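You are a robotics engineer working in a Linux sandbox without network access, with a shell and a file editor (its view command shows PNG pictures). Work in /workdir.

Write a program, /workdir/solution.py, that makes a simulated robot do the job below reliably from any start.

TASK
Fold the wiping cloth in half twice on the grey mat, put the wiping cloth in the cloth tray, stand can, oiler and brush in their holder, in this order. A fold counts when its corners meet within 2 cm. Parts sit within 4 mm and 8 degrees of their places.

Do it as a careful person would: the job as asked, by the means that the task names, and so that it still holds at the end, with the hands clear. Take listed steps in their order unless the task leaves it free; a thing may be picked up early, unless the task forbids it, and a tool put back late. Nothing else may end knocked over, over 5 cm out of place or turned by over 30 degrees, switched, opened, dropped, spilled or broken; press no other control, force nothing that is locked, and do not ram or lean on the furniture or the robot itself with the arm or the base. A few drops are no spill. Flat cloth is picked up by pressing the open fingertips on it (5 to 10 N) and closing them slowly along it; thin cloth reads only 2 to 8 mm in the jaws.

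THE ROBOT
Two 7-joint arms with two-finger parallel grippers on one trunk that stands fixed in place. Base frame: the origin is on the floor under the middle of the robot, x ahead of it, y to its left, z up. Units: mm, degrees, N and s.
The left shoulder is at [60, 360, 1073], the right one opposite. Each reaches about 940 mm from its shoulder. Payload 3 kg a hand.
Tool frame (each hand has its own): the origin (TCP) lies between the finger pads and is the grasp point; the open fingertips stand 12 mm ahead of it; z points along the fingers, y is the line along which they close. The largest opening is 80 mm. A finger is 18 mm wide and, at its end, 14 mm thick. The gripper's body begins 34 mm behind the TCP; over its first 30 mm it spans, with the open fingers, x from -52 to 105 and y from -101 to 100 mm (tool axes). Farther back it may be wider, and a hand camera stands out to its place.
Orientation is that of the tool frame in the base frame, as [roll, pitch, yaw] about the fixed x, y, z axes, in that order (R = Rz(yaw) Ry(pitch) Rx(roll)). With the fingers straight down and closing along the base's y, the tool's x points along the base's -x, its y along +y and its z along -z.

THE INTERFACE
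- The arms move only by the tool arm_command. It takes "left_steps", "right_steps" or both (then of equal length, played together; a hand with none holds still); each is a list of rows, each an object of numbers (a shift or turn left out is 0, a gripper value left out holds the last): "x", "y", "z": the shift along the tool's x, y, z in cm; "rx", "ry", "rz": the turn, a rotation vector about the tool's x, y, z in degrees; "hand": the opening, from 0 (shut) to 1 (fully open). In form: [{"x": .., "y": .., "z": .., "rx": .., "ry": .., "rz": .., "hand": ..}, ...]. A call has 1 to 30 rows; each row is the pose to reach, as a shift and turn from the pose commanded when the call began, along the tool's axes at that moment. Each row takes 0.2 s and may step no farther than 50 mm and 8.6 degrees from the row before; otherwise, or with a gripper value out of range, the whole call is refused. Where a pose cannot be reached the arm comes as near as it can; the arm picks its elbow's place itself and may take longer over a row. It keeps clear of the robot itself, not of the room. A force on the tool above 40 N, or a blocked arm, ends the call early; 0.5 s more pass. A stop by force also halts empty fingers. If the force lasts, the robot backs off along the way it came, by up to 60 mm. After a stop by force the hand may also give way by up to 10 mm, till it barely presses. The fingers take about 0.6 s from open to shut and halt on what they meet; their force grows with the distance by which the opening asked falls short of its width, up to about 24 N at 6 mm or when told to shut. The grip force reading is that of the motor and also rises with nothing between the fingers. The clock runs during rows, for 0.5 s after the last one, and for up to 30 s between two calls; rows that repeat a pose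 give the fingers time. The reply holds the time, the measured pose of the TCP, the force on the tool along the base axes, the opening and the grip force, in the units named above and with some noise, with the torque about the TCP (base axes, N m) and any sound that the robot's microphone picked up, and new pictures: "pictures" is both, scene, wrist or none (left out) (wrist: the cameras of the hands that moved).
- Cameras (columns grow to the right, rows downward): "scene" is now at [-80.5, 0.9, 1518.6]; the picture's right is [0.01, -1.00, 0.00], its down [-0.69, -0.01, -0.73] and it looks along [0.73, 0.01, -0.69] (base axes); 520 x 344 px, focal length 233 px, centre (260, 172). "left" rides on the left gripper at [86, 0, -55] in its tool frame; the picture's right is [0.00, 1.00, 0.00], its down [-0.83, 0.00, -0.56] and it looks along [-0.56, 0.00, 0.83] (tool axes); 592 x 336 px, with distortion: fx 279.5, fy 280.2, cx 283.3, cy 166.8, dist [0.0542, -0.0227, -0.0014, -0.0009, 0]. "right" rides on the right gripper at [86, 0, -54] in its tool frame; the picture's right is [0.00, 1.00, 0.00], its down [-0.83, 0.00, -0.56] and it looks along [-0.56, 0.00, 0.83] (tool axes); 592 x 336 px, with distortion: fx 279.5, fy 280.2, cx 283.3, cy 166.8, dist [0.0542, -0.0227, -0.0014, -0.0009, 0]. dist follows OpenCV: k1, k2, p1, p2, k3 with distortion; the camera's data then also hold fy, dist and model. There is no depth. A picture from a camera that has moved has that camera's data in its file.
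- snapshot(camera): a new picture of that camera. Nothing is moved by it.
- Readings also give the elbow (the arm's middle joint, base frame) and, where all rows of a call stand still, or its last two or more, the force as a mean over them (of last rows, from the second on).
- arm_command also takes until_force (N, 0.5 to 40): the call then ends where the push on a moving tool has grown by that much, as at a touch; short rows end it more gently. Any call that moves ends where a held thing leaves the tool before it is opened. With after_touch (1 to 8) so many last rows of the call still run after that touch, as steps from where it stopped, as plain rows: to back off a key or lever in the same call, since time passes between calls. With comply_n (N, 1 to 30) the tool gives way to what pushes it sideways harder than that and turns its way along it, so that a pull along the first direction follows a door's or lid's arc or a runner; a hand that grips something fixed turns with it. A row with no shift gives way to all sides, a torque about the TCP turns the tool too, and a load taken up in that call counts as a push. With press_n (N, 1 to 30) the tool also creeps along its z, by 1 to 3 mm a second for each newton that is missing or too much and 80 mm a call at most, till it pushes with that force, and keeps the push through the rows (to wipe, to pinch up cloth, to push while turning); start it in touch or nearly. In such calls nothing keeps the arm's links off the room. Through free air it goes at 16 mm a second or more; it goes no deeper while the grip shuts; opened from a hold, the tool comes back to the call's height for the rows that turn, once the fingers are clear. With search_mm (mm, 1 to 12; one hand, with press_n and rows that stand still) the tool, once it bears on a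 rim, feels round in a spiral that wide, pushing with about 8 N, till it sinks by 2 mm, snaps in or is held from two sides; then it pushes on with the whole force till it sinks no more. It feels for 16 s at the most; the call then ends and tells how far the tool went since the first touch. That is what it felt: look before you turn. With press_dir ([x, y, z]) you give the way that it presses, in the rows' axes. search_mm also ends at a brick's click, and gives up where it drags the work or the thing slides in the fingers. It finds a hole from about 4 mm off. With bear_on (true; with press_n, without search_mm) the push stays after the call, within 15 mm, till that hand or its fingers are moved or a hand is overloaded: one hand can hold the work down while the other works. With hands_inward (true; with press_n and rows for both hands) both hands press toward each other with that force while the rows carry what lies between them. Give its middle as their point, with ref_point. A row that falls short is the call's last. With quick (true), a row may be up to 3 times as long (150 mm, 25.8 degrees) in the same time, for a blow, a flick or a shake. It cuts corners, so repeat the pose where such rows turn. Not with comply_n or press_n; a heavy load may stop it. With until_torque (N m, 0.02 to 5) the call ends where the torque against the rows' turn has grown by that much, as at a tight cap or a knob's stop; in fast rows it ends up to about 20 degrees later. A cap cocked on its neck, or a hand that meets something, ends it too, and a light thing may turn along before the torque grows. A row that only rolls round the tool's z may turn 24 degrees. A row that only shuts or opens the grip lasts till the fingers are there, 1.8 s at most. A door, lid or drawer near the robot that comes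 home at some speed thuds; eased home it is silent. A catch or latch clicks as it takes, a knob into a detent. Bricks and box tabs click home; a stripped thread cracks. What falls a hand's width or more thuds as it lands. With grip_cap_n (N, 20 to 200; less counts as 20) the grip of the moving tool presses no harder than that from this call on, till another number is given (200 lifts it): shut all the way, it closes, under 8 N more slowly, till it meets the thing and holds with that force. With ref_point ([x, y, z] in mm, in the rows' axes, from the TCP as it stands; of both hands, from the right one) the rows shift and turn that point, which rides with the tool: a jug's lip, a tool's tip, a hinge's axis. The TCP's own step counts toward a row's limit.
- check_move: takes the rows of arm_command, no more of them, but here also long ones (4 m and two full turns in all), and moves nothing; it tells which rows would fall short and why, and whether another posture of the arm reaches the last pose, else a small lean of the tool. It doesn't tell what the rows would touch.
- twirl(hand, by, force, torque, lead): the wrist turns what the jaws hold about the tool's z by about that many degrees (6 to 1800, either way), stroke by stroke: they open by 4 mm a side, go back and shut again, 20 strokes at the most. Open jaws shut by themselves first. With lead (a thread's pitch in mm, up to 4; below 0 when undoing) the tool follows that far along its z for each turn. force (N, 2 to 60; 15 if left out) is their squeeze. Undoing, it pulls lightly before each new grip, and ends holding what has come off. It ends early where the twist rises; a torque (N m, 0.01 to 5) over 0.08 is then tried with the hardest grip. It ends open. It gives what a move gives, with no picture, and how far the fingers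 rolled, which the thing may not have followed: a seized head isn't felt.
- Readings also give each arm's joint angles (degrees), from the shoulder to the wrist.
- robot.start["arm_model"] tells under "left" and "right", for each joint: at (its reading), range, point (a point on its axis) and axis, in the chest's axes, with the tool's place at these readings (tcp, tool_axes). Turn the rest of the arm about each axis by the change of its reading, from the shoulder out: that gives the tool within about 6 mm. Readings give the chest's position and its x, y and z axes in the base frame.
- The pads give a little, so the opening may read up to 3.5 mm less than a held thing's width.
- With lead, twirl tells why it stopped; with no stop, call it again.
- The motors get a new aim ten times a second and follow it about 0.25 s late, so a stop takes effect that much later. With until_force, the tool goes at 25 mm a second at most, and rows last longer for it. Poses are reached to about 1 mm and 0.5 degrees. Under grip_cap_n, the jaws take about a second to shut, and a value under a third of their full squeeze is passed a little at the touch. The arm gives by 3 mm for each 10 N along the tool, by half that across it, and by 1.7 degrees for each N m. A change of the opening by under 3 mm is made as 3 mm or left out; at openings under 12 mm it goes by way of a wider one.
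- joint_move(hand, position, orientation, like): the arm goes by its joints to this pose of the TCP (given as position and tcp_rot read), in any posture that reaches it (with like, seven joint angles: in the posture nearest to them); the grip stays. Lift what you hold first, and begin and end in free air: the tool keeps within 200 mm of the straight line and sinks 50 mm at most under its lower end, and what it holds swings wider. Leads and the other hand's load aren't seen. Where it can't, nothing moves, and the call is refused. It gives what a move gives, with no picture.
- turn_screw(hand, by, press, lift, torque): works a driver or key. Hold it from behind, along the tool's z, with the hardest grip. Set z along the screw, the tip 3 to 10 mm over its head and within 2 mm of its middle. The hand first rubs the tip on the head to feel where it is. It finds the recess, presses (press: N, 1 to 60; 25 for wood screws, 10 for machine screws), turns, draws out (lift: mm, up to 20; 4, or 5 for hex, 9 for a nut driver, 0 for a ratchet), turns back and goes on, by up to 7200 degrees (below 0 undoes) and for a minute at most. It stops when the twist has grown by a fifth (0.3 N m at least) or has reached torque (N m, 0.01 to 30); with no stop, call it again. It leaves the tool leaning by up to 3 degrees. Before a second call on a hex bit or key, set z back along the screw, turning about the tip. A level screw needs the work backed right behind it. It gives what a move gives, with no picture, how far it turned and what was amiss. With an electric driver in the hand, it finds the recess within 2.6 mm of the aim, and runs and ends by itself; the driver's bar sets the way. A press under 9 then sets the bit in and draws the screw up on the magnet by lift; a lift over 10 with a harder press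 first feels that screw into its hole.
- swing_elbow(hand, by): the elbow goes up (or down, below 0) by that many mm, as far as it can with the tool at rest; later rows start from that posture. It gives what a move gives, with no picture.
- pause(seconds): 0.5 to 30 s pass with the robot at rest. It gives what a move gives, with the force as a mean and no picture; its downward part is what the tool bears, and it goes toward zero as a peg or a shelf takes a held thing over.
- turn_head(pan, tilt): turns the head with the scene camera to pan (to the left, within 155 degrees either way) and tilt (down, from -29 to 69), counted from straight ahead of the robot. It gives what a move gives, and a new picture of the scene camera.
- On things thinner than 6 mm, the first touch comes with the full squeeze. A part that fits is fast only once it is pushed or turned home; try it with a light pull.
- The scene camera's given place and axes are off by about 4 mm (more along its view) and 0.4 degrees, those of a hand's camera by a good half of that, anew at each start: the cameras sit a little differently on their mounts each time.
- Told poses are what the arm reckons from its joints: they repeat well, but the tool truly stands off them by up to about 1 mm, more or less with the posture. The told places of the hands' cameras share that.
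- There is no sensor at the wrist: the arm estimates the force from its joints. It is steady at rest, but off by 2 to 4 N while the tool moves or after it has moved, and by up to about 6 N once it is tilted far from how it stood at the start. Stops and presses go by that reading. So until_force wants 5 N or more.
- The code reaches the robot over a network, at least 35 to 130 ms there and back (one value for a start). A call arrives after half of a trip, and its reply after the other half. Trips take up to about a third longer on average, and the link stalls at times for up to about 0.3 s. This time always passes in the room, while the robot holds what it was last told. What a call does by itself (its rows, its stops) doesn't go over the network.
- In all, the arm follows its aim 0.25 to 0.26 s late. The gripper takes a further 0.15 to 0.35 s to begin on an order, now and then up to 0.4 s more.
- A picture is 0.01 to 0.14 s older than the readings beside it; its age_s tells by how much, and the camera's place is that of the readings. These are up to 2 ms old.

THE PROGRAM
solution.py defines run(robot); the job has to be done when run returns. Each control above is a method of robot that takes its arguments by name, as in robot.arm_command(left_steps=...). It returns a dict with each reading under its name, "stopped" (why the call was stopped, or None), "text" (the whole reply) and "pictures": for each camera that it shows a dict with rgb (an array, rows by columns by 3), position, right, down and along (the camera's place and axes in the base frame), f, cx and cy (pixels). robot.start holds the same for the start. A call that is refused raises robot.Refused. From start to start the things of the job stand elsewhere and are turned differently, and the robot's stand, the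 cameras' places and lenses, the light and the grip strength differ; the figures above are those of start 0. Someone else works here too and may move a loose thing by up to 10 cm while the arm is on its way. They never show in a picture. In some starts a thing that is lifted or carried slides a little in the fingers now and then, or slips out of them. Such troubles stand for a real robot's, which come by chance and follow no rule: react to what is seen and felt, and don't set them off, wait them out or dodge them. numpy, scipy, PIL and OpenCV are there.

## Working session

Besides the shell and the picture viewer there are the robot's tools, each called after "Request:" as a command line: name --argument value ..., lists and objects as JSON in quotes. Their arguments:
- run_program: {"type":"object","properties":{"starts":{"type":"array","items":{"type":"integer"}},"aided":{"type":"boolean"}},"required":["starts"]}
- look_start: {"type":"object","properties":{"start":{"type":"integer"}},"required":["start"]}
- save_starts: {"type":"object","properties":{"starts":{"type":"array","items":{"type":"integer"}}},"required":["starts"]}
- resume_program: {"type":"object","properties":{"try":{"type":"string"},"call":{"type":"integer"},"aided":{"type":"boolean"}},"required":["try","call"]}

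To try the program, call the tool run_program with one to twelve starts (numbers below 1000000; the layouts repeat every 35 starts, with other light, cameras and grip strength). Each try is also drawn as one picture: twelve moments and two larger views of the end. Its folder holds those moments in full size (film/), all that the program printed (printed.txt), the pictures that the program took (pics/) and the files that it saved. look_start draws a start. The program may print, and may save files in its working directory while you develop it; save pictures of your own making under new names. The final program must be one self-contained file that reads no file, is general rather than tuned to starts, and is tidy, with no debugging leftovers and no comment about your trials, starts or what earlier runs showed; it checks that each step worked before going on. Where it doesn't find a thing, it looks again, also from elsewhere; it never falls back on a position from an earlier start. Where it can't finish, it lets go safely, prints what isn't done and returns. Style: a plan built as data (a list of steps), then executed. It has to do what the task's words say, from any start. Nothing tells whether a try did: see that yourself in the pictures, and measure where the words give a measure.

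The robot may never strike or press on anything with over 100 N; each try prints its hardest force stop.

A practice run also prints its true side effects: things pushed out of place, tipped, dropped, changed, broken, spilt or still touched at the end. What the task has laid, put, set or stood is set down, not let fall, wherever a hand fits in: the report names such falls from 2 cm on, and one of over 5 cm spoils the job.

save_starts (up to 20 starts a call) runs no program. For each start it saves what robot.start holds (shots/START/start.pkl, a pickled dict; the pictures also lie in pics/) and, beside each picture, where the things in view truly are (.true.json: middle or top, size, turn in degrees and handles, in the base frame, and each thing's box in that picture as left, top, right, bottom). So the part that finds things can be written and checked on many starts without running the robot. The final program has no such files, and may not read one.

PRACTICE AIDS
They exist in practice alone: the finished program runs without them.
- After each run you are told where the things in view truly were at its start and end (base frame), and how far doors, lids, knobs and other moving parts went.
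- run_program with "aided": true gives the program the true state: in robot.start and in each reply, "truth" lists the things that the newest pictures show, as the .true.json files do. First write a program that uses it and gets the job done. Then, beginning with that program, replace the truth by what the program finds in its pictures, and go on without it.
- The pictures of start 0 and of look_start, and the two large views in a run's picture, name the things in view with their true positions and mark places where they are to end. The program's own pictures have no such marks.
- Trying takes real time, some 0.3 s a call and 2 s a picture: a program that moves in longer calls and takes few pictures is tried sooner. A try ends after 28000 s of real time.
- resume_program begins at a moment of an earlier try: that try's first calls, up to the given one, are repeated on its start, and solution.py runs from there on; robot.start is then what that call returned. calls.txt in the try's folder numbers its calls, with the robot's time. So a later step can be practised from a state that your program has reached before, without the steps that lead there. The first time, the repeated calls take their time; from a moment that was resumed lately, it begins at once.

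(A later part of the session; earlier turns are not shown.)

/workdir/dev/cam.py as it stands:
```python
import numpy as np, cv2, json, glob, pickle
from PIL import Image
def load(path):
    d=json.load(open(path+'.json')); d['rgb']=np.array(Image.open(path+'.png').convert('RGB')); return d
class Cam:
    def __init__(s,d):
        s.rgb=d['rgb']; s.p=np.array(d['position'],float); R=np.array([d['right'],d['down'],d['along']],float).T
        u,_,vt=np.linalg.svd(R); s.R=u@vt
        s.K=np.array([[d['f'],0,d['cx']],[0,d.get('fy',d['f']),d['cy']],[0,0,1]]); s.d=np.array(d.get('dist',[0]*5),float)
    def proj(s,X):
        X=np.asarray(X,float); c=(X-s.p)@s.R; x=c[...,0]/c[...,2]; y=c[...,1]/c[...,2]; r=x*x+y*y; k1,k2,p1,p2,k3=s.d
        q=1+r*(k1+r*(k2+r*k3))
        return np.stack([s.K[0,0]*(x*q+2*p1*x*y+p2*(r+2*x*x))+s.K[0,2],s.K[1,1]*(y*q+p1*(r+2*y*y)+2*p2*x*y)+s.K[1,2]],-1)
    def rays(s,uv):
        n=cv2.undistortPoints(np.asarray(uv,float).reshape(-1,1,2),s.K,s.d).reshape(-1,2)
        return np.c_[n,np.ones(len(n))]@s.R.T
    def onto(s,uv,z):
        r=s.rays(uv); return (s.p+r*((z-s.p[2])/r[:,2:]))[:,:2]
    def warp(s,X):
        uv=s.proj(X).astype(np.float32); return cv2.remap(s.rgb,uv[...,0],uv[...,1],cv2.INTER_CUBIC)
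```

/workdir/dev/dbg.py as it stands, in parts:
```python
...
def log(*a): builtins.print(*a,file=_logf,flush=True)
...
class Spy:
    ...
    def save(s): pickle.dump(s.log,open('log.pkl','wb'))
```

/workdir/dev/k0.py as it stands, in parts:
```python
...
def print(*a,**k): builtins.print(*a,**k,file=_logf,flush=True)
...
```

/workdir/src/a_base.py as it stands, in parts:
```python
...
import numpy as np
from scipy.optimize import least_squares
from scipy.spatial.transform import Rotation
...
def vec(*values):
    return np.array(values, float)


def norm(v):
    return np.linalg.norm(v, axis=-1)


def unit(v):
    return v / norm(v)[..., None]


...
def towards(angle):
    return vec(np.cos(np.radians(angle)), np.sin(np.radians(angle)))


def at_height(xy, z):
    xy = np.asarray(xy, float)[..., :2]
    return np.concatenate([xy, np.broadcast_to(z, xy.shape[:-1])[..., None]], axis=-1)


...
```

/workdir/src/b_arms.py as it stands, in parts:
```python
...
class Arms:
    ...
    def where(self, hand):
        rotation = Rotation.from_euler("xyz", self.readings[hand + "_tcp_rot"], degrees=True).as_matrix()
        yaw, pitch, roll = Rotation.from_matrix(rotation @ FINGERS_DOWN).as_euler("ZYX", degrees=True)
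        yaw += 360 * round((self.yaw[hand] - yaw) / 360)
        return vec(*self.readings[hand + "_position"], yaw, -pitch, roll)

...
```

```bash
cd /workdir/runs; sed -n 8,30p 017_start3/log.txt | cut -c1-210; echo; tail -n 32 017_start8/log.txt | head -n 16| cut -c1-250; grep -l "left the tool" 017*/log.txt; grep -h "\['" 017*/log.txt | sort | uniq -c | cut -c1-200; cd ../dev; python3 - <<'E'
import pickle
for k in (3,8):
    L=pickle.load(open(f'../runs/017_start{k}/log.pkl','rb'))
    for n,r in L[-4:]: print(k,n,[(t['name'][:7],t['centre'],t['tilt']) for t in r['truth'] if t['name'] in('cleaner can','dusting brush')])
E
```

```text
[6] trial>settle t=10.8  | r [ 595.9 -336.3  889.4   -0.1   19.9    0.1] F[-0.8, -1.2, 1.3] o=55.0 g=0.0 
[7] trial>settle t=11.8  | r [ 596.  -336.1  890.5    0.1   19.8   -0.4] F[-0.8, -1.1, -1.1] o=55.0 g=0.0 
[8] trial>settle t=12.9  | r [ 596.  -335.2  889.6   -0.1   20.4    0.1] F[-1.8, 0.6, 0.2] o=55.0 g=0.1 
[9] trial>snap t=None right 
      ['taken']
can [ 596. -336.  850.    0.   20.    0.] 83.26751958033587
[10] trial t=15.1  | r [ 596.1 -336.3  853.4   -0.1   19.8    0.1] F[-3.7, 1.0, -0.7] o=55.0 g=0.1 
[11] trial>settle t=16.4  | r [ 595.9 -336.3  849.5   -0.1   19.9    0.1] F[-0.9, -0.2, 2.6] o=55.0 g=0.0 
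[12] trial>settle t=17.5  | r [ 596.  -335.8  850.     0.3   20.2   -0.2] F[-0.5, 0.0, 0.2] o=55.0 g=0.0 
[13] trial>snap t=None right 
      ['taken']
[14] trial>jaws t=20.9  | r [ 596.  -335.7  850.     0.3   20.2   -0.3] F[-0.6, 0.1, 0.1] o=34.6 g=21.8 
[15] trial>snap t=None right 
      ['taken']
[16] trial t=22.6  | r [ 595.6 -335.9  927.3    0.3   20.3   -0.2] F[-1.9, -0.2, -0.7] o=0.0 g=17.6 stopped in row 5 (right hand): the held thing left the tool; the commanded pose is now the measured one
[17] trial t=24.2  | r [ 595.8 -336.1  990.     0.3   20.    -0.1] F[-0.4, -2.0, 0.7] o=0.0 g=17.0 
[18] trial>snap t=None right 
      ['taken']
[19] trial t=27.6  | r [642.5 -83.8 990.6  89.8  20.2  -0.2] F[-1.1, 0.4, 1.5] o=0.0 g=17.2 
[20] trial>settle t=29.3  | r [641.  -84.  889.5  89.7  20.1   0. ] F[-1.1, 0.7, -0.4] o=0.0 g=17.1 
[21] trial>settle t=30.3  | r [642.2 -84.2 890.8  90.3  20.    0. ] F[-1.3, -1.3, 0.7] o=0.0 g=17.5 
[22] trial>settle t=31.5  | r [641.  -83.1 889.8  90.2  20.    0. ] F[-1.7, -0.1, 0.0] o=0.0 g=17.5 
[23] trial>snap t=None right 

[62] trial>snap t=None right 
      ['taken']
[63] trial>jaws t=81.5  | r [ 818.  -302.4  828.9   -0.2   19.7   -0.2] F[1.1, -2.9, -0.7] o=17.6 g=20.6 
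[64] trial>snap t=None right 
      ['taken']
[65] trial t=84.1  | r [ 817.2 -301.9  969.1   -0.1   20.3   -0.2] F[-0.4, -0.5, -0.3] o=17.6 g=19.8 
[66] trial>snap t=None right 
      ['taken']
[67] trial t=85.7  | r [ 758.9 -265.4  969.2   30.2   20.3   -0. ] F[0.1, -0.7, -0.6] o=0.0 g=15.3 stopped in row 5 (right hand): the held thing left the tool; the commanded pose is now the measured one
      ['heard: thud']
Traceback (most recent call last):
  File "solution.py", line 232, in run
    try: trial(robot)
         ~~~~~^^^^^^^
  File "solution.py", line 261, in trial
    a.move({H:pose(q,740+140+t.grip,*q[3:])},step=25); a.settle(H,q); snap(); s2=vec(*robot.things[NAMES[t.name]]['centre'])-a.where(H)[:3]
017_start3/log.txt
017_start8/log.txt
      1       ['heard: thud']
    267       ['taken']
      1     a.move({H:pose(q,740+140+t.grip,*q[3:])},step=25); a.settle(H,q); snap(); s2=vec(*robot.things[NAMES[t.name]]['centre'])-a.where(H)[:3]
3 13 [('cleaner', [596.0, -336.0, 802.0], 0), ('dusting', [704.0, -327.0, 799.0], 0)]
3 15 [('cleaner', [596.0, -336.0, 803.0], 0), ('dusting', [704.0, -327.0, 799.0], 0)]
3 18 [('cleaner', [596.0, -338.0, 802.0], 0), ('dusting', [704.0, -327.0, 799.0], 0)]
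3 23 [('cleaner', [596.0, -338.0, 802.0], 0), ('dusting', [704.0, -327.0, 799.0], 0)]
8 57 [('cleaner', [641.0, -84.0, 808.0], 0), ('dusting', [818.0, -302.0, 799.0], 0)]
8 62 [('cleaner', [641.0, -84.0, 808.0], 0), ('dusting', [818.0, -302.0, 799.0], 0)]
8 64 [('cleaner', [641.0, -84.0, 808.0], 0), ('dusting', [818.0, -302.0, 800.0], 0)]
8 66 [('cleaner', [641.0, -84.0, 808.0], 0), ('dusting', [818.0, -302.0, 940.0], 1)]
```

View /workdir/runs/017_start8/film.png

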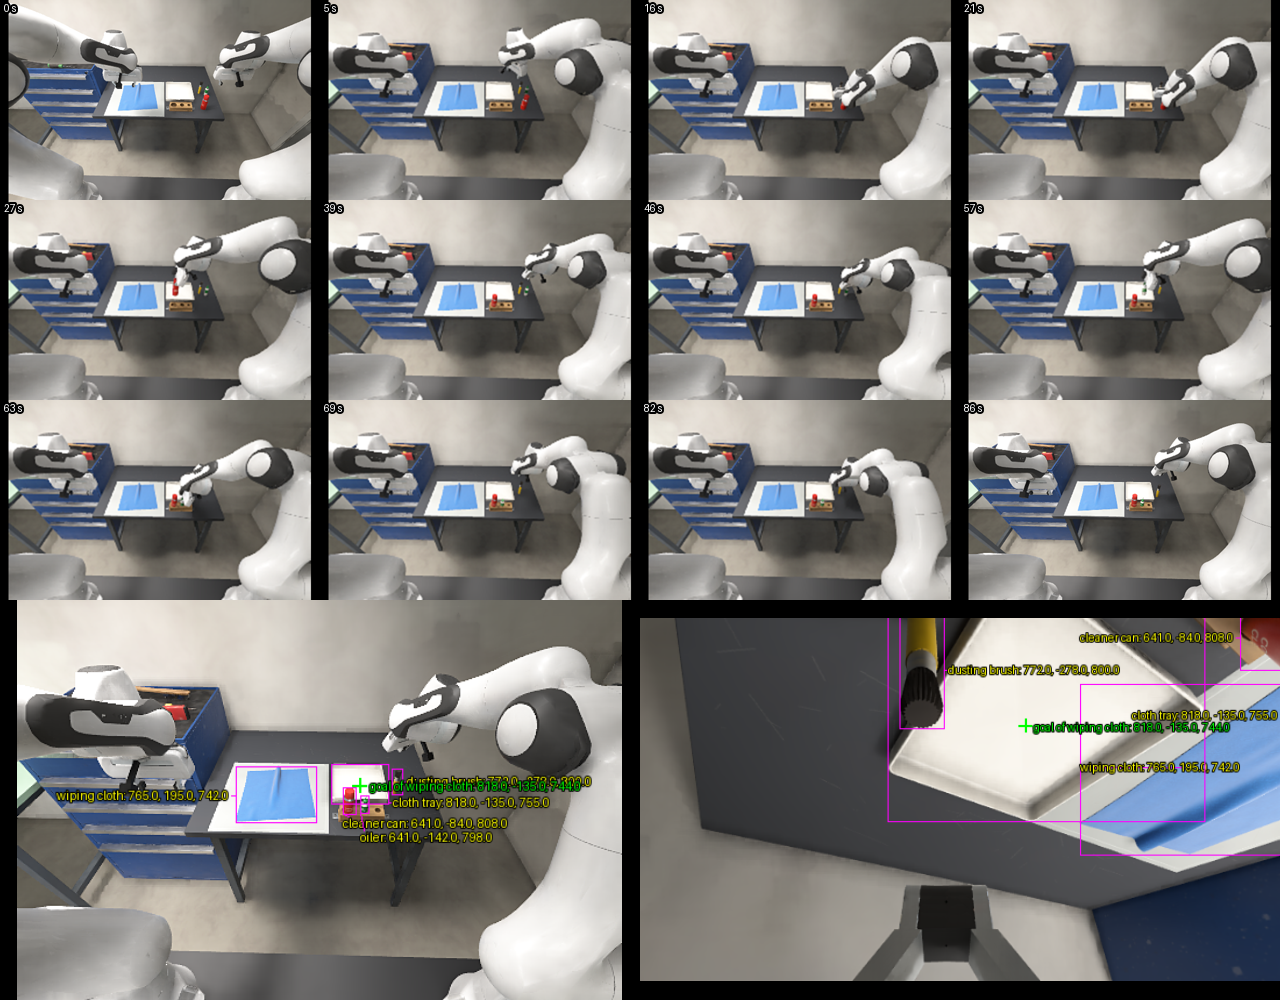

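```bash
cd /workdir/dev; cat > col.py <<'E'
from cam import *
np.set_printoptions(precision=2,suppress=True,linewidth=200)
S={}
def add(k,c,X):
    uv=c.proj(X)
    if ((uv>3)&(uv<(c.rgb.shape[1]-3,240))).all(): S.setdefault(k,[]).append(c.rgb[int(round(uv[1])),int(round(uv[0]))].astype(float))
for k in range(12):
    L=pickle.load(open(f'../runs/017_start{k}/log.pkl','rb'))
    for n,r in L[1:3]:
        c=Cam(r['pictures']['right']); T={t['name']:t for t in r['truth']}
        for name,secs in (('cleaner can',[('red',70,20),('red',10,20),('cap',110,17.5),('band',91,19)]),('oiler',[('white',12,14),('green',52,14),('neck',77,8)]),('dusting brush',[('yellow',15,10),('yellow',60,10),('ferrule',79,8.5),('black',105,10)])):
            if name not in T: continue
            o=np.array(T[name]['centre'][:2]+[740.]); d=c.p-o; d[2]=0; d/=np.linalg.norm(d)
            for kk,h,rr in secs: add(kk,c,o+d*rr+[0,0,h])
        for p in ((625,-115,776),(660,-170,776)): add('wood',c,p)
        add('table',c,(580,-200,740)); add('table',c,(900,-380,740)); add('tray',c,(800,-150,744))
for k in range(35):
    c=Cam(load(f'../shots/{k}/pics/000_scene')); add('s_wood',c,(660,-115,776)); add('s_wood',c,(620,-170,776)); add('s_tray',c,(800,-150,744)); add('s_table',c,(580,-150,740)); add('s_mat',c,(580,100,740)); add('s_cloth',c,(660,100,740))
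    c=Cam(load(f'../shots/{k}/pics/000_left')); add('l_mat',c,(580,100,740)); add('l_cloth',c,(660,100,740)); add('l_cloth',c,(660,260,740))
for k,v in S.items():
    v=np.array(v); hsv=cv2.cvtColor((v/255).astype(np.float32)[None],cv2.COLOR_RGB2HSV)[0]; hsv[:,0]=(hsv[:,0]+60)%360-60
    print(f'{k:8s}',len(v),*[f'{n} '+' '.join(f'{x:.{d}f}' for x in np.percentile(hsv[:,i],[0,10,50,90,100])) for i,(n,d) in enumerate((('H',0),('| S',2),('| V',2)))])
E
python3 col.py; python3 - <<'E'
from PIL import Image
import glob
fs=[sorted(glob.glob(f'/workdir/runs/017_start{k}/pics/*_right.png'))[i] for k,i in ((0,1),(1,2),(2,3),(4,4),(5,6),(6,7),(7,13),(9,14),(10,20),(11,21),(1,21),(3,6))]
im=Image.new('RGB',(592*3,336*4))
for i,f in enumerate(fs): im.paste(Image.open(f),(i%3*592,i//3*336))
im.save('/workdir/pics/m.png')
E
```

```text
red      48 H -10 -1 3 4 7 | S 0.14 0.68 0.86 0.92 0.94 | V 0.25 0.35 0.50 0.65 0.71
cap      24 H 1 1 2 3 3 | S 0.72 0.75 0.80 0.83 0.84 | V 0.43 0.48 0.57 0.66 0.69
band     24 H -30 -6 2 46 240 | S 0.01 0.02 0.23 0.67 0.78 | V 0.30 0.37 0.45 0.54 0.61
white    24 H 0 22 34 159 180 | S 0.02 0.03 0.08 0.12 0.78 | V 0.32 0.40 0.50 0.58 0.67
green    24 H 34 106 134 137 139 | S 0.04 0.14 0.74 0.82 0.85 | V 0.24 0.30 0.34 0.60 0.73
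yellow   48 H 44 45 47 50 50 | S 0.80 0.87 0.92 0.95 0.96 | V 0.39 0.44 0.53 0.67 0.78
ferrule  22 H 30 30 45 60 180 | S 0.05 0.06 0.10 0.18 0.29 | V 0.21 0.23 0.40 0.62 0.66
black    21 H -45 -15 15 30 36 | S 0.00 0.00 0.12 0.20 0.25 | V 0.05 0.07 0.13 0.17 0.19
wood     24 H 28 30 32 35 36 | S 0.31 0.35 0.39 0.43 0.46 | V 0.63 0.65 0.71 0.80 0.85
table    36 H -60 -45 192 270 285 | S 0.00 0.01 0.04 0.12 0.14 | V 0.11 0.19 0.26 0.37 0.65
tray     24 H 0 23 44 173 180 | S 0.00 0.01 0.04 0.06 0.11 | V 0.81 0.87 0.93 1.00 1.00
neck     23 H 102 126 131 135 136 | S 0.16 0.44 0.63 0.69 0.72 | V 0.28 0.32 0.36 0.56 0.58
s_wood   70 H 29 30 33 35 36 | S 0.37 0.39 0.45 0.58 0.83 | V 0.25 0.34 0.67 0.82 0.94
s_tray   35 H -60 0 42 79 167 | S 0.00 0.00 0.04 0.10 0.13 | V 0.79 0.88 0.99 1.00 1.00
s_table  35 H -60 0 150 240 280 | S 0.00 0.01 0.03 0.08 0.09 | V 0.20 0.24 0.26 0.31 0.38
s_mat    35 H 25 34 68 180 189 | S 0.01 0.02 0.05 0.08 0.13 | V 0.60 0.71 0.84 0.92 0.99
s_cloth  35 H 210 211 212 214 214 | S 0.48 0.52 0.54 0.58 0.60 | V 0.63 0.65 0.82 0.96 0.98
l_mat    30 H 30 40 70 184 206 | S 0.01 0.02 0.04 0.07 0.09 | V 0.56 0.61 0.74 0.87 0.91
l_cloth  70 H 210 211 212 213 214 | S 0.54 0.59 0.62 0.65 0.66 | V 0.52 0.66 0.79 0.93 0.97
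```

View /workdir/pics/m.png

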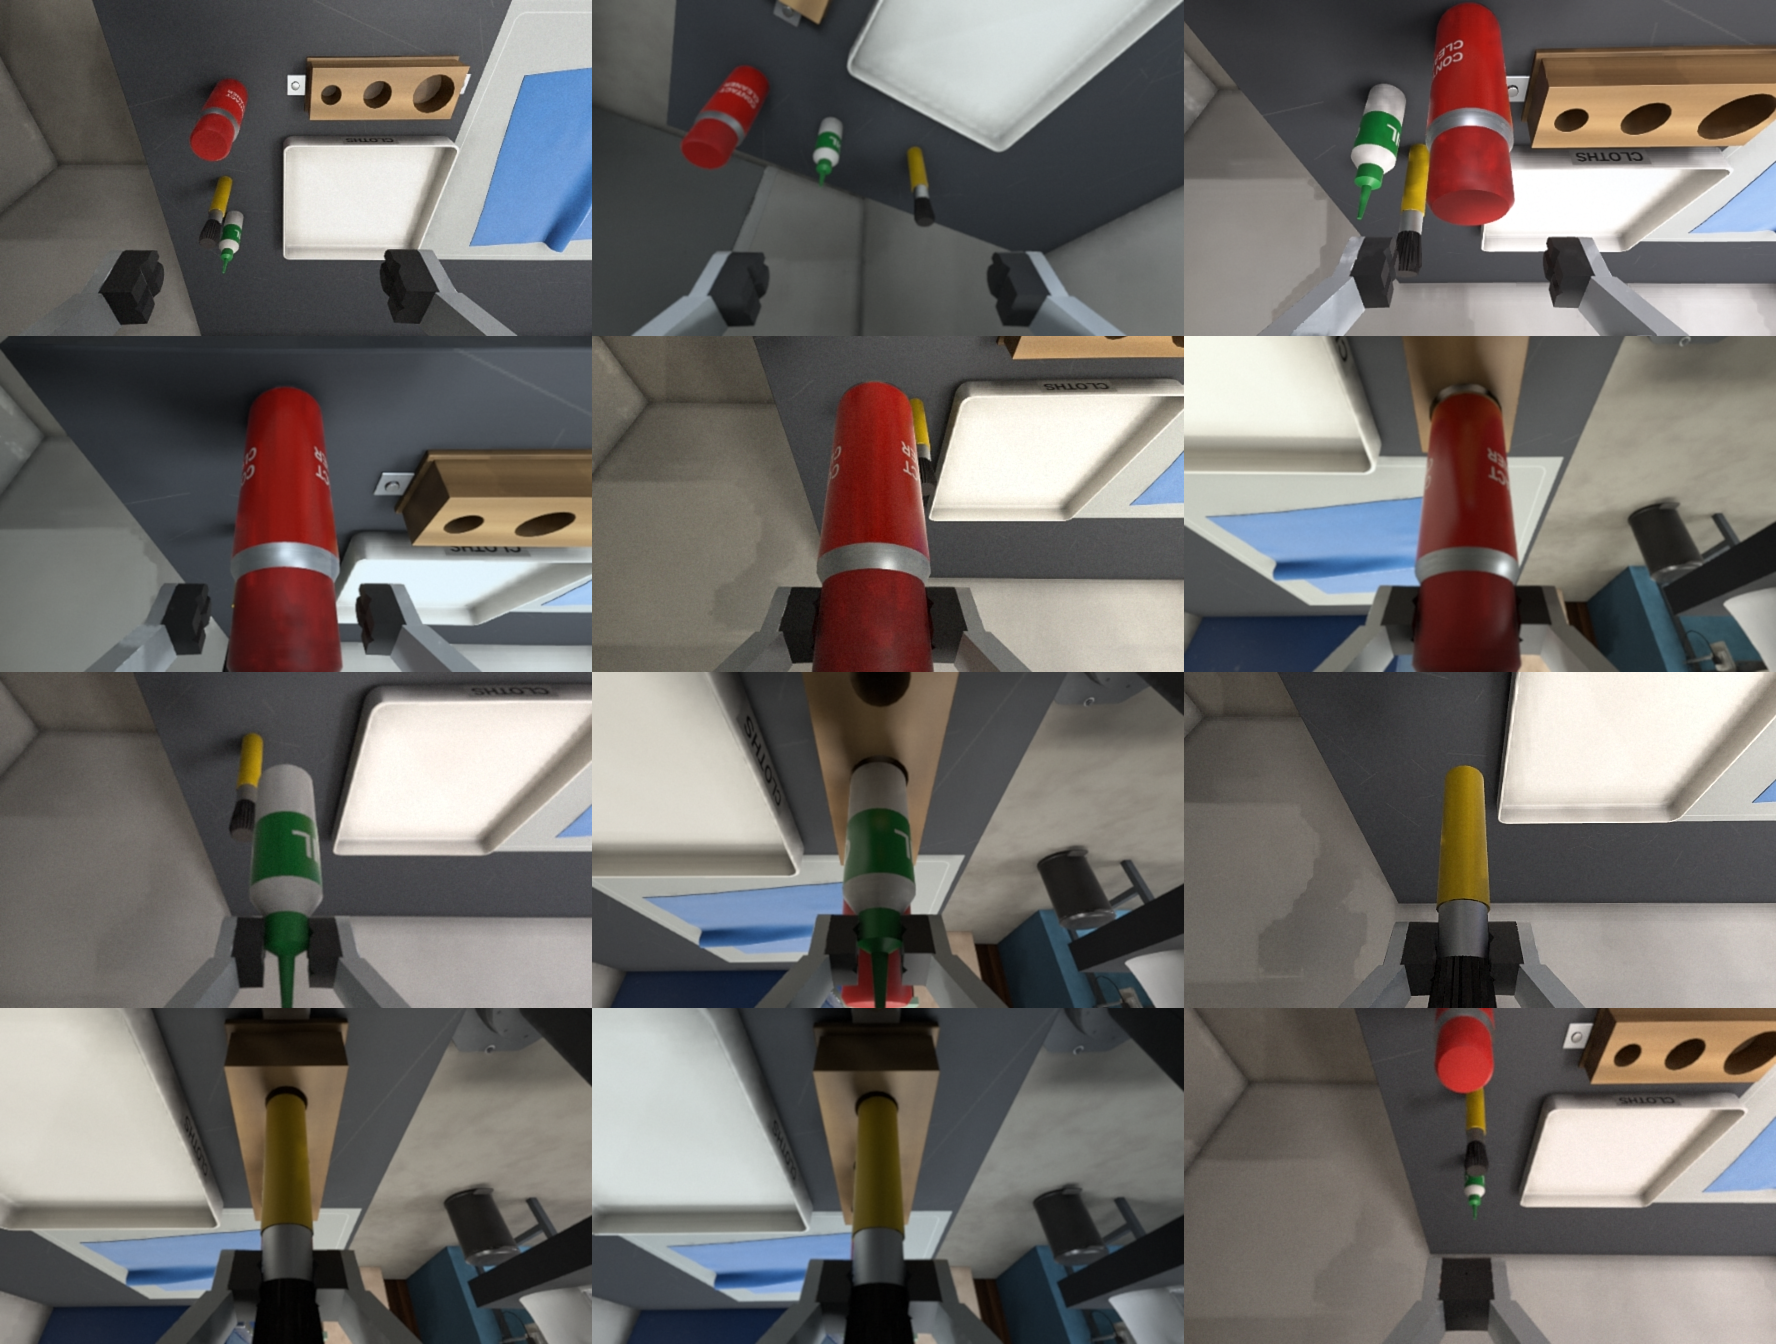

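```bash
cd /workdir/src; cat > c_vision.py <<'E'

# ---------------------------------------------------------------- pictures

# How strongly a pixel shows a colour; each is linear across an edge.
COLOURS = {
    "light": lambda r, g, b: (r + g + b) / 3,
    "blue": lambda r, g, b: b - r,
    "red": lambda r, g, b: r - 1.25 * np.maximum(g, b),
    "green": lambda r, g, b: g - np.maximum(r, b),
    "yellow": lambda r, g, b: np.minimum(r, g) - 1.35 * b,
    "wood": lambda r, g, b: 3 * np.minimum(r - g, g - b),
    "shade": lambda r, g, b: 255 - r,
}
FINGER_ROW = 238  # a hand's camera shows its own fingers below this row


class View:
    """A picture and the camera that took it. mount corrects the camera's told place and axes."""

    def __init__(self, picture, mount=None):
        self.rgb = picture["rgb"].astype(np.float32)[:None if mount is None else FINGER_ROW]
        self.mount = np.zeros(6) if mount is None else mount
        self.told_place = vec(*picture["position"])
        self.told_axes = Rotation.from_matrix(np.transpose([picture[k] for k in ("right", "down", "along")]))
        self.focal = vec(picture["f"], picture.get("fy", picture["f"]))
        self.middle = vec(picture["cx"], picture["cy"])
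        self.dist = picture.get("dist", [0.0] * 5)

    def frame(self, mount=None):
        mount = self.mount if mount is None else mount
        axes = self.told_axes * Rotation.from_rotvec(mount[3:], degrees=True)
        return self.told_place + self.told_axes.apply(mount[:3]), axes.as_matrix()

    def project(self, points, mount=None):
        place, axes = self.frame(mount)
        local = (points - place) @ axes
        x, y = np.moveaxis(local[..., :2] / np.maximum(local[..., 2:], 1.0), -1, 0)
        k1, k2, p1, p2, k3 = self.dist
        r2 = np.minimum(x * x + y * y, 2.0)
        scale = 1 + r2 * (k1 + r2 * (k2 + r2 * k3))
        bent = np.stack([x * scale + 2 * p1 * x * y + p2 * (r2 + 2 * x * x),
                         y * scale + 2 * p2 * x * y + p1 * (r2 + 2 * y * y)], axis=-1)
        return bent * self.focal + self.middle

    def strength(self, colour):
        return COLOURS[colour](*np.moveaxis(self.rgb, -1, 0))

    def mask(self, colour):
        """From 0 to 1: how surely each pixel has the colour, whatever the light."""
        brightest = self.rgb.max(-1)
        if colour == "black":
            return np.clip((55 - brightest) / 20, 0, 1)
        if colour == "light":
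            return np.clip((self.rgb.min(-1) - 75) / 60, 0, 1)
        return np.clip((self.strength(colour) / (brightest + 10) - 0.2) / 0.25, 0, 1)

    def sample(self, image, points, mount=None):
        """The image's values where the points show; NaN for points out of view."""
        pixels = self.project(points, mount)
        return map_coordinates(image, np.moveaxis(pixels[..., ::-1], -1, 0), order=1, cval=np.nan)


# An outline is an array of three rows: points, the way along it, and the way out of the shape.

def line(start, end, outward, count):
    points = np.linspace(start, end, count)
    return np.stack(np.broadcast_arrays(points, unit(end - start), outward))


def arc(centre, radius, a, b, angles, outward=None):
    cos, sin = np.cos(angles)[:, None], np.sin(angles)[:, None]
    radial = a * cos + b * sin
    return np.stack(np.broadcast_arrays(centre + radius * radial, b * cos - a * sin,
                                        radial if outward is None else outward))


def flat_circle(centre, radius):
    return arc(centre, radius, vec(1, 0, 0), vec(0, 1, 0), np.linspace(0, 2 * np.pi, 40, endpoint=False))


def rectangle(centre, size, angle):
    sides = []
    for k in range(4):
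        out, along = at_height(towards(angle + 90 * k), 0), at_height(towards(angle + 90 * k + 90), 0)
        middle, half = centre + out * size[k % 2] / 2, 0.44 * size[1 - k % 2]
        sides.append(line(middle - half * along, middle + half * along, out, 24))
    return np.hstack(sides)


def find_edges(view, image, outline, reach, mount):
    """Looks across the outline, up to reach, for where the image falls most steeply. Returns which
    points are in view, which have an edge, and for those the plane through it in the camera's axes."""
    points, along, outward = outline
    place, axes = view.frame(mount)
    across = unit(np.cross(along, points - place))
    across *= np.where((across * outward).sum(-1) < 0, -1, 1)[:, None]
    pixel = norm(points - place)[:, None] / view.focal[0]
    offsets = np.maximum(reach, 3 * pixel) * np.linspace(-1, 1, 49)
    values = view.sample(image, points[:, None] + offsets[..., None] * across[:, None], mount)
    in_view = np.isfinite(values).all(1)
    fall = -gaussian_filter1d(np.nan_to_num(values), 3.0, order=1, mode="nearest")
    steepest = fall.argmax(1)
    found = in_view & (steepest > 3) & (steepest < 45) & (fall.max(1) > 0.8)
    weights = np.maximum(fall - 0.6 * fall.max(1, keepdims=True), 0) * (abs(np.arange(49) - steepest[:, None]) < 9)
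    offset = (weights * offsets).sum(1) / (weights.sum(1) + 1e-9)
    planes = unit(np.cross(along, points + offset[:, None] * across - place)) @ axes
    return in_view, found, (planes / pixel)[found]


def fit_outline(views, shapes, guess, spread, reaches=(8, 4, 2), with_mount=False):
    """Adjusts the values of a model until its outlines lie on the edges in the views.
    shapes(values, camera place) gives {colour: outline}; spread is how far each guess may be off.
    With with_mount the last six values correct the camera's mount.
    Returns the values and the share of the outline that lies on an edge."""
    values = guess = np.array(guess, float)

    def misses(v, matches):
        result = []
        for view, edges in zip(views, matches):
            place, axes = view.frame(v[-6:] if with_mount else None)
            for colour, outline in shapes(v, place).items():
                _, found, planes = edges[colour]
                result.append((((outline[0][found] - place) @ axes) * planes).sum(-1))
        return np.concatenate(result)

    def cost(v, matches, tolerance):
        miss = misses(v, matches) / tolerance
        return np.r_[np.sign(miss) * np.sqrt(np.log1p(miss * miss)) * tolerance, 2 * (v - guess) / spread]

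    for reach in reaches:
        mount = values[-6:] if with_mount else None
        matches = [{colour: find_edges(view, view.strength(colour), outline, reach, mount)
                    for colour, outline in shapes(values, view.frame(mount)[0]).items()} for view in views]
        values = least_squares(cost, values, args=(matches, reach / 3), x_scale=spread, max_nfev=15).x
    in_view = sum(edges[0].sum() for match in matches for edges in match.values())
    return values, (abs(misses(values, matches)) < 1.2).sum() / max(in_view, 20)


def floor_grid(centre, half, step):
    ticks = np.arange(-half, half + step / 2, step)
    return np.asarray(centre)[:2] + np.stack(np.meshgrid(ticks, ticks, indexing="ij"), axis=-1)


def search_outline(view, image, outlines, z, centre, half, step):
    """Slides flat outlines over a level plane round centre to where the image is highest just inside
    and lowest just outside. Returns the place, the index of the best outline and its contrast."""
    size = int(max(abs(o[0]).max() for o in outlines) / step) + 4
    grid = floor_grid(centre, (half // step + size) * step, step)
    plan = view.sample(image, at_height(grid, z))
    count = len(plan) - 2 * size

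    def under(points):
        return np.stack([plan[i:i + count, j:j + count] for i, j in np.rint(points[:, :2] / step).astype(int) + size])

    scores = []
    for points, _, outward in outlines:
        contrast = np.nan_to_num(under(points - 2 * step * outward) - under(points + 2 * step * outward))
        scores.append(np.sort(contrast, axis=0)[:3 * len(points) // 4].mean(0))
    k, i, j = np.unravel_index(np.argmax(scores), np.shape(scores))
    return grid[i + size, j + size], k, scores[k][i, j]

E
sed -i 's/^from scipy.optimize import least_squares/from scipy.ndimage import gaussian_filter1d, map_coordinates\nfrom scipy.optimize import least_squares/' a_base.py
cat > ../dev/lib.py <<'E'
import glob,pickle,json,time,os,sys
from PIL import Image
for f in sorted(glob.glob('/workdir/src/[a-g]_*.py')): exec(compile(open(f).read(),f,'exec'))
np.set_printoptions(precision=2,suppress=True,linewidth=200)
def load(path):
    d=json.load(open(path+'.json')); d['rgb']=np.array(Image.open(path+'.png').convert('RGB')); return d
E
cat > ../dev/t1.py <<'E'
from lib import *
for run,names in (('016_start4','003 007 008 010 013'),('016_start2','003 007 008 009 012')):
    t=time.time(); sc=View(load(f'../runs/{run}/pics/002_scene'))
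    angs=np.arange(-44,45,4)
    mat,k,s=search_outline(sc,sc.mask('light')+sc.mask('blue'),[rectangle(vec(0,0,0),(400,420),a) for a in angs],740,(750,150),250,5); print(mat,angs[k],s)
    tr,k,s=search_outline(sc,sc.mask('light'),[rectangle(vec(0,0,0),(220,220),a) for a in angs],770,(750,-150),250,4); print(tr,angs[k],s)
    angs=np.arange(-90,90,6)
    ho,k,s=search_outline(sc,sc.mask('wood'),[rectangle(vec(0,0,0),(62,156),a) for a in angs],770,(750,-150),300,4); print(ho,angs[k],s,time.time()-t)
    m=np.zeros(6); vs=[View(load(f'../runs/{run}/pics/{n}_right'),m) for n in names.split()]
    H=[search_outline(vs[0],-np.log(vs[0].rgb[...,0]+10)+0*vs[0].mask('wood'),[flat_circle(vec(0,0,0),r)],776,ho,80,1) for r in (21,15,11)]; print(H)
    def shapes(v,place): return {'shade':np.hstack([flat_circle(vec(*v[2*i:2*i+2],v[6]),r) for i,r in enumerate((21,15,11))])}
    for wm in (False,True):
        t=time.time(); print(*fit_outline(vs,shapes,np.r_[np.ravel([h[0] for h in H]),776,np.zeros(6)],np.r_[[20]*7,[2]*3,[.25]*3],(5,3,2),wm),time.time()-t)
    def shapes2(v,place): return {**shapes(v,place),'light':rectangle(vec(*v[7:10]),(400,420),v[10])}
    print(*fit_outline(vs,shapes2,np.r_[np.ravel([h[0] for h in H]),776,mat,740,0,np.zeros(6)],np.r_[[20]*11,[2]*3,[.25]*3],(10,5,3,2),True),time.time()-t)
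E
cd ../dev; python3 t1.py
```

```text
[775. 200.] 0 0.42873418
[ 838. -138.] 0 0.74935585
[ 626. -134.] 0 0.5505824 3.3359251022338867
[(array([641., -83.]), np.int64(0), np.float32(0.604745)), (array([ 642., -143.]), np.int64(0), np.float32(0.679086)), (array([ 642., -193.]), np.int64(0), np.float32(0.8327866))]
[ 641.6   -83.81  641.54 -143.25  641.46 -192.81  776.05    0.      0.      0.      0.      0.      0.  ] 1.0 0.40614795684814453
[ 641.61  -83.61  641.59 -143.3   641.53 -193.09  775.39   -0.2    -0.58   -0.42   -0.1     0.      0.  ] 1.0 0.3346726894378662
[ 641.62  -83.61  641.59 -143.31  641.53 -193.1   775.39  769.7   192.8   740.61   -0.4    -0.17   -0.61   -0.44   -0.1    -0.01   -0.  ] 0.9732540861812778 2.879239320755005
[775. 200.] 0 0.5118038
[ 822. -138.] 0 0.7073691
[ 618. -130.] 0 0.53075624 3.281054973602295
[(array([637., -83.]), np.int64(0), np.float32(0.6005231)), (array([ 637., -142.]), np.int64(0), np.float32(0.71603227)), (array([ 637., -192.]), np.int64(0), np.float32(0.8720256))]
[ 639.56  -82.15  639.47 -142.18  639.36 -192.7   770.53    0.      0.      0.      0.      0.      0.  ] 0.4822934232715008 0.8077220916748047
[ 642.44  -83.5   642.21 -143.08  642.   -192.79  773.1    -1.39    2.52    1.81   -0.23    0.11    0.14] 0.9982993197278912 0.6107072830200195
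[ 642.44  -83.5   642.21 -143.07  642.   -192.77  772.93  774.37  183.21  760.51    0.71   -1.44    2.44    2.     -0.22    0.13    0.15] 0.9602446483180428 4.76317286491394
```

```bash
cd /workdir/dev; ls ../runs/015_start2/pics/*.png | xargs -n1 basename | tr '\n' ' '; cat > top.py <<'E'
from lib import *
from PIL import ImageDraw
def top(v,c=(760,120),half=280,step=1,z=740,grid=50):
    g=floor_grid(vec(*c),half,step)[::-1,::-1]; uv=v.project(at_height(g,z)).astype(np.float32)
    im=cv2.remap(v.rgb,uv[...,0],uv[...,1],cv2.INTER_CUBIC).clip(0,255).astype(np.uint8)
    if grid:
        m=(np.abs((g+grid/2)%grid-grid/2)<step*.5); d=(np.add.outer(np.arange(len(g)),np.arange(len(g)))%4==0)
        im[m.any(-1)&d]=(255,0,0)
    return im
if __name__=='__main__':
    fs=sorted(glob.glob('../runs/015_start2/pics/*_left.png'))
    ims=[top(View(load('../runs/016_start4/pics/002_scene')))]+[top(View(load(f[:-4]))) for f in fs[:8]]
    Image.fromarray(np.vstack([np.hstack(ims[i:i+3]) for i in (0,3,6)])).save('../pics/m.png')
E
python3 top.py
```

```text
000_left.png 000_right.png 000_scene.png 007_left.png 023_left.png 023_right.png 032_left.png 042_left.png 042_right.png 045_left.png 045_right.png 051_left.png 051_right.png 065_right.png 067_right.png 071_right.png Traceback (most recent call last):
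  File "/workdir/dev/top.py", line 13, in <module>
    Image.fromarray(np.vstack([np.hstack(ims[i:i+3]) for i in (0,3,6)])).save('../pics/m.png')
                    ~~~~~~~~~^^^^^^^^^^^^^^^^^^^^^^^^^^^^^^^^^^^^^^^^^^
    return _nx.concatenate(arrs, 0, dtype=dtype, casting=casting)
           ~~~~~~~~~~~~~~~^^^^^^^^^^^^^^^^^^^^^^^^^^^^^^^^^^^^^^^
ValueError: all the input array dimensions except for the concatenation axis must match exactly, but along dimension 1, the array at index 0 has size 1683 and the array at index 2 has size 1122
```

View /workdir/pics/m.png

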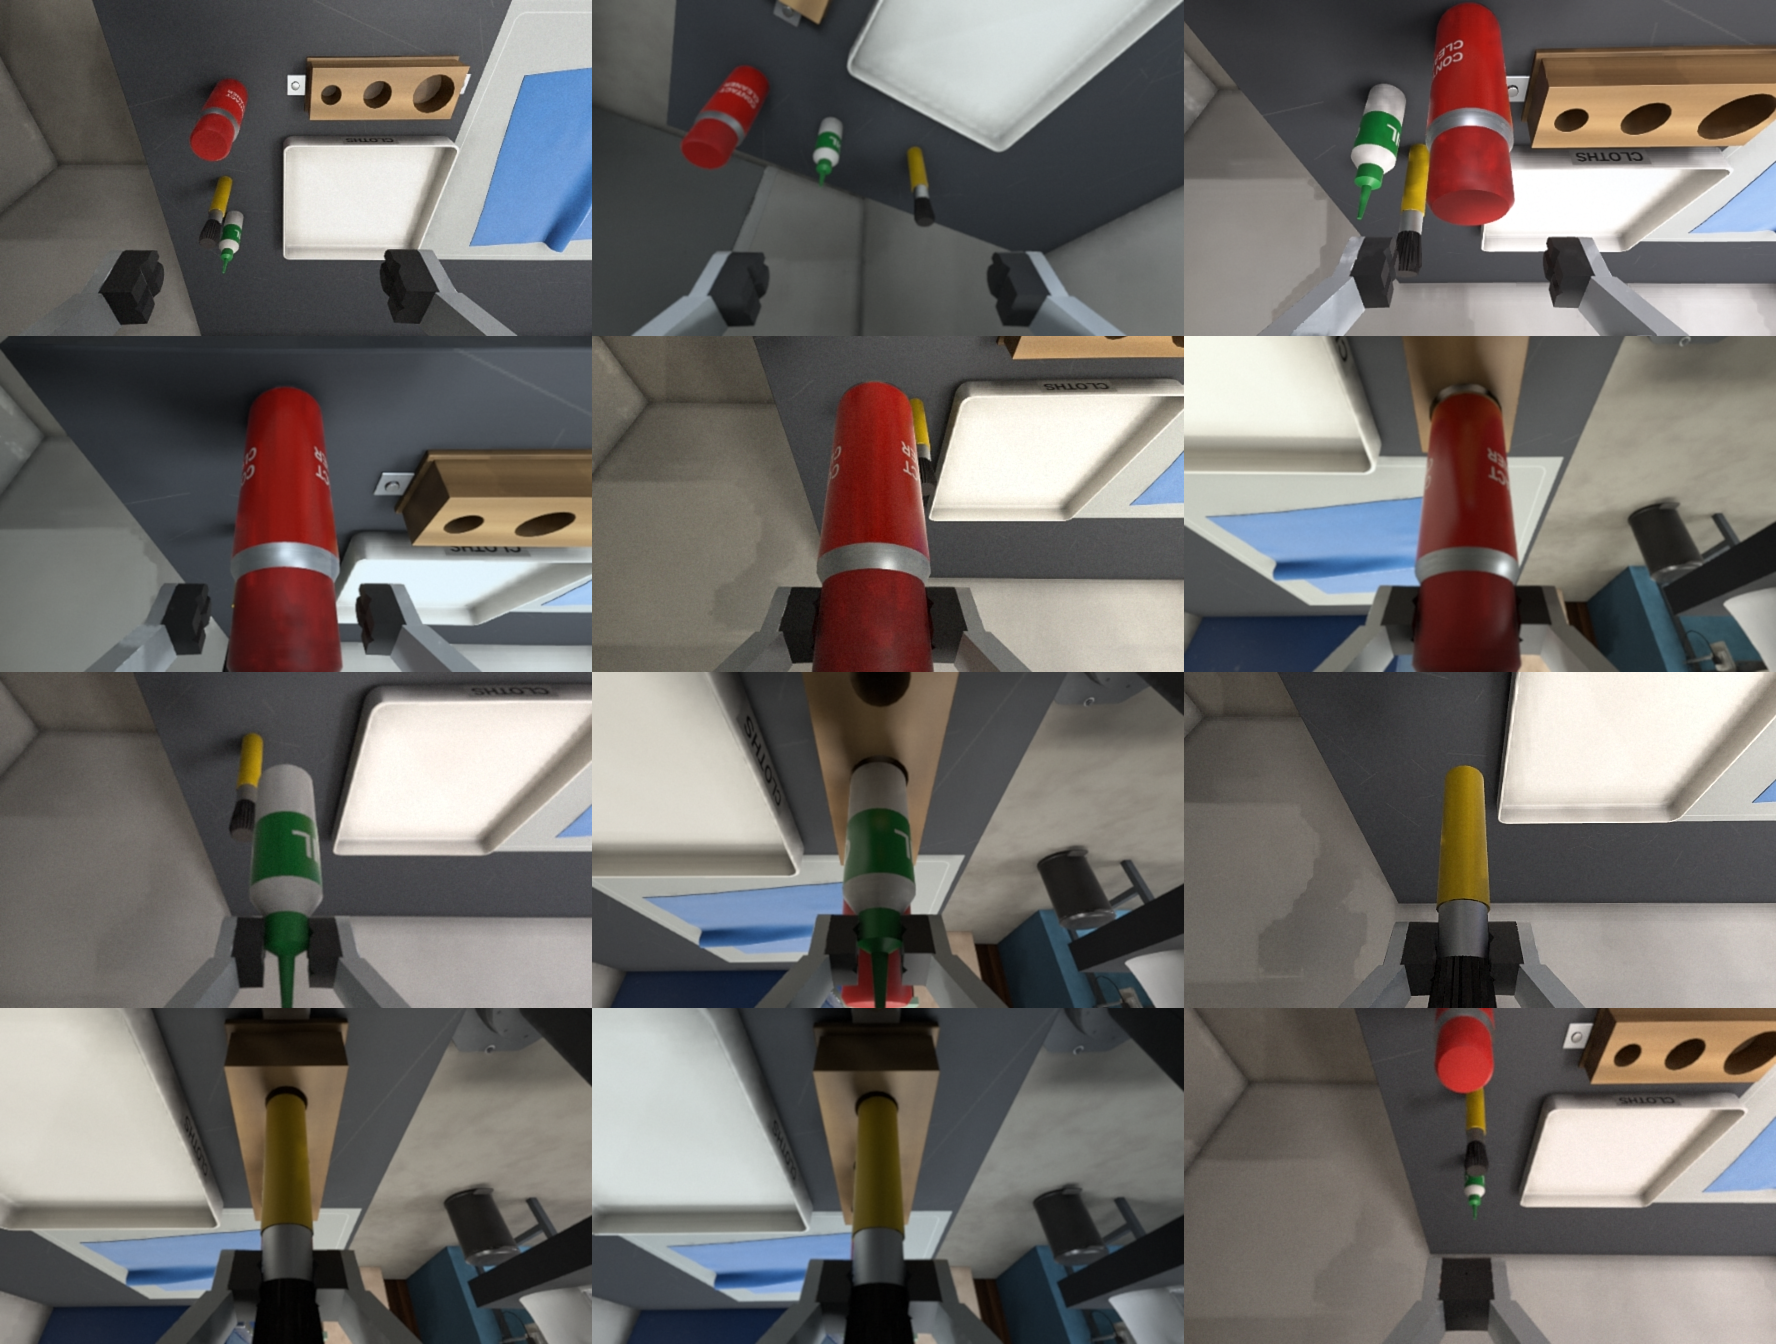

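```bash
cd /workdir/dev; sed -i "s#    fs=sorted.*#    fs=[f'../runs/015_start2/pics/{n}.png' for n in ('007_left','023_left','032_left','051_left','071_right')]#; s/for i in (0,3,6)/for i in (0,3)/" top.py; python3 top.py
```

```text
(no output)
```

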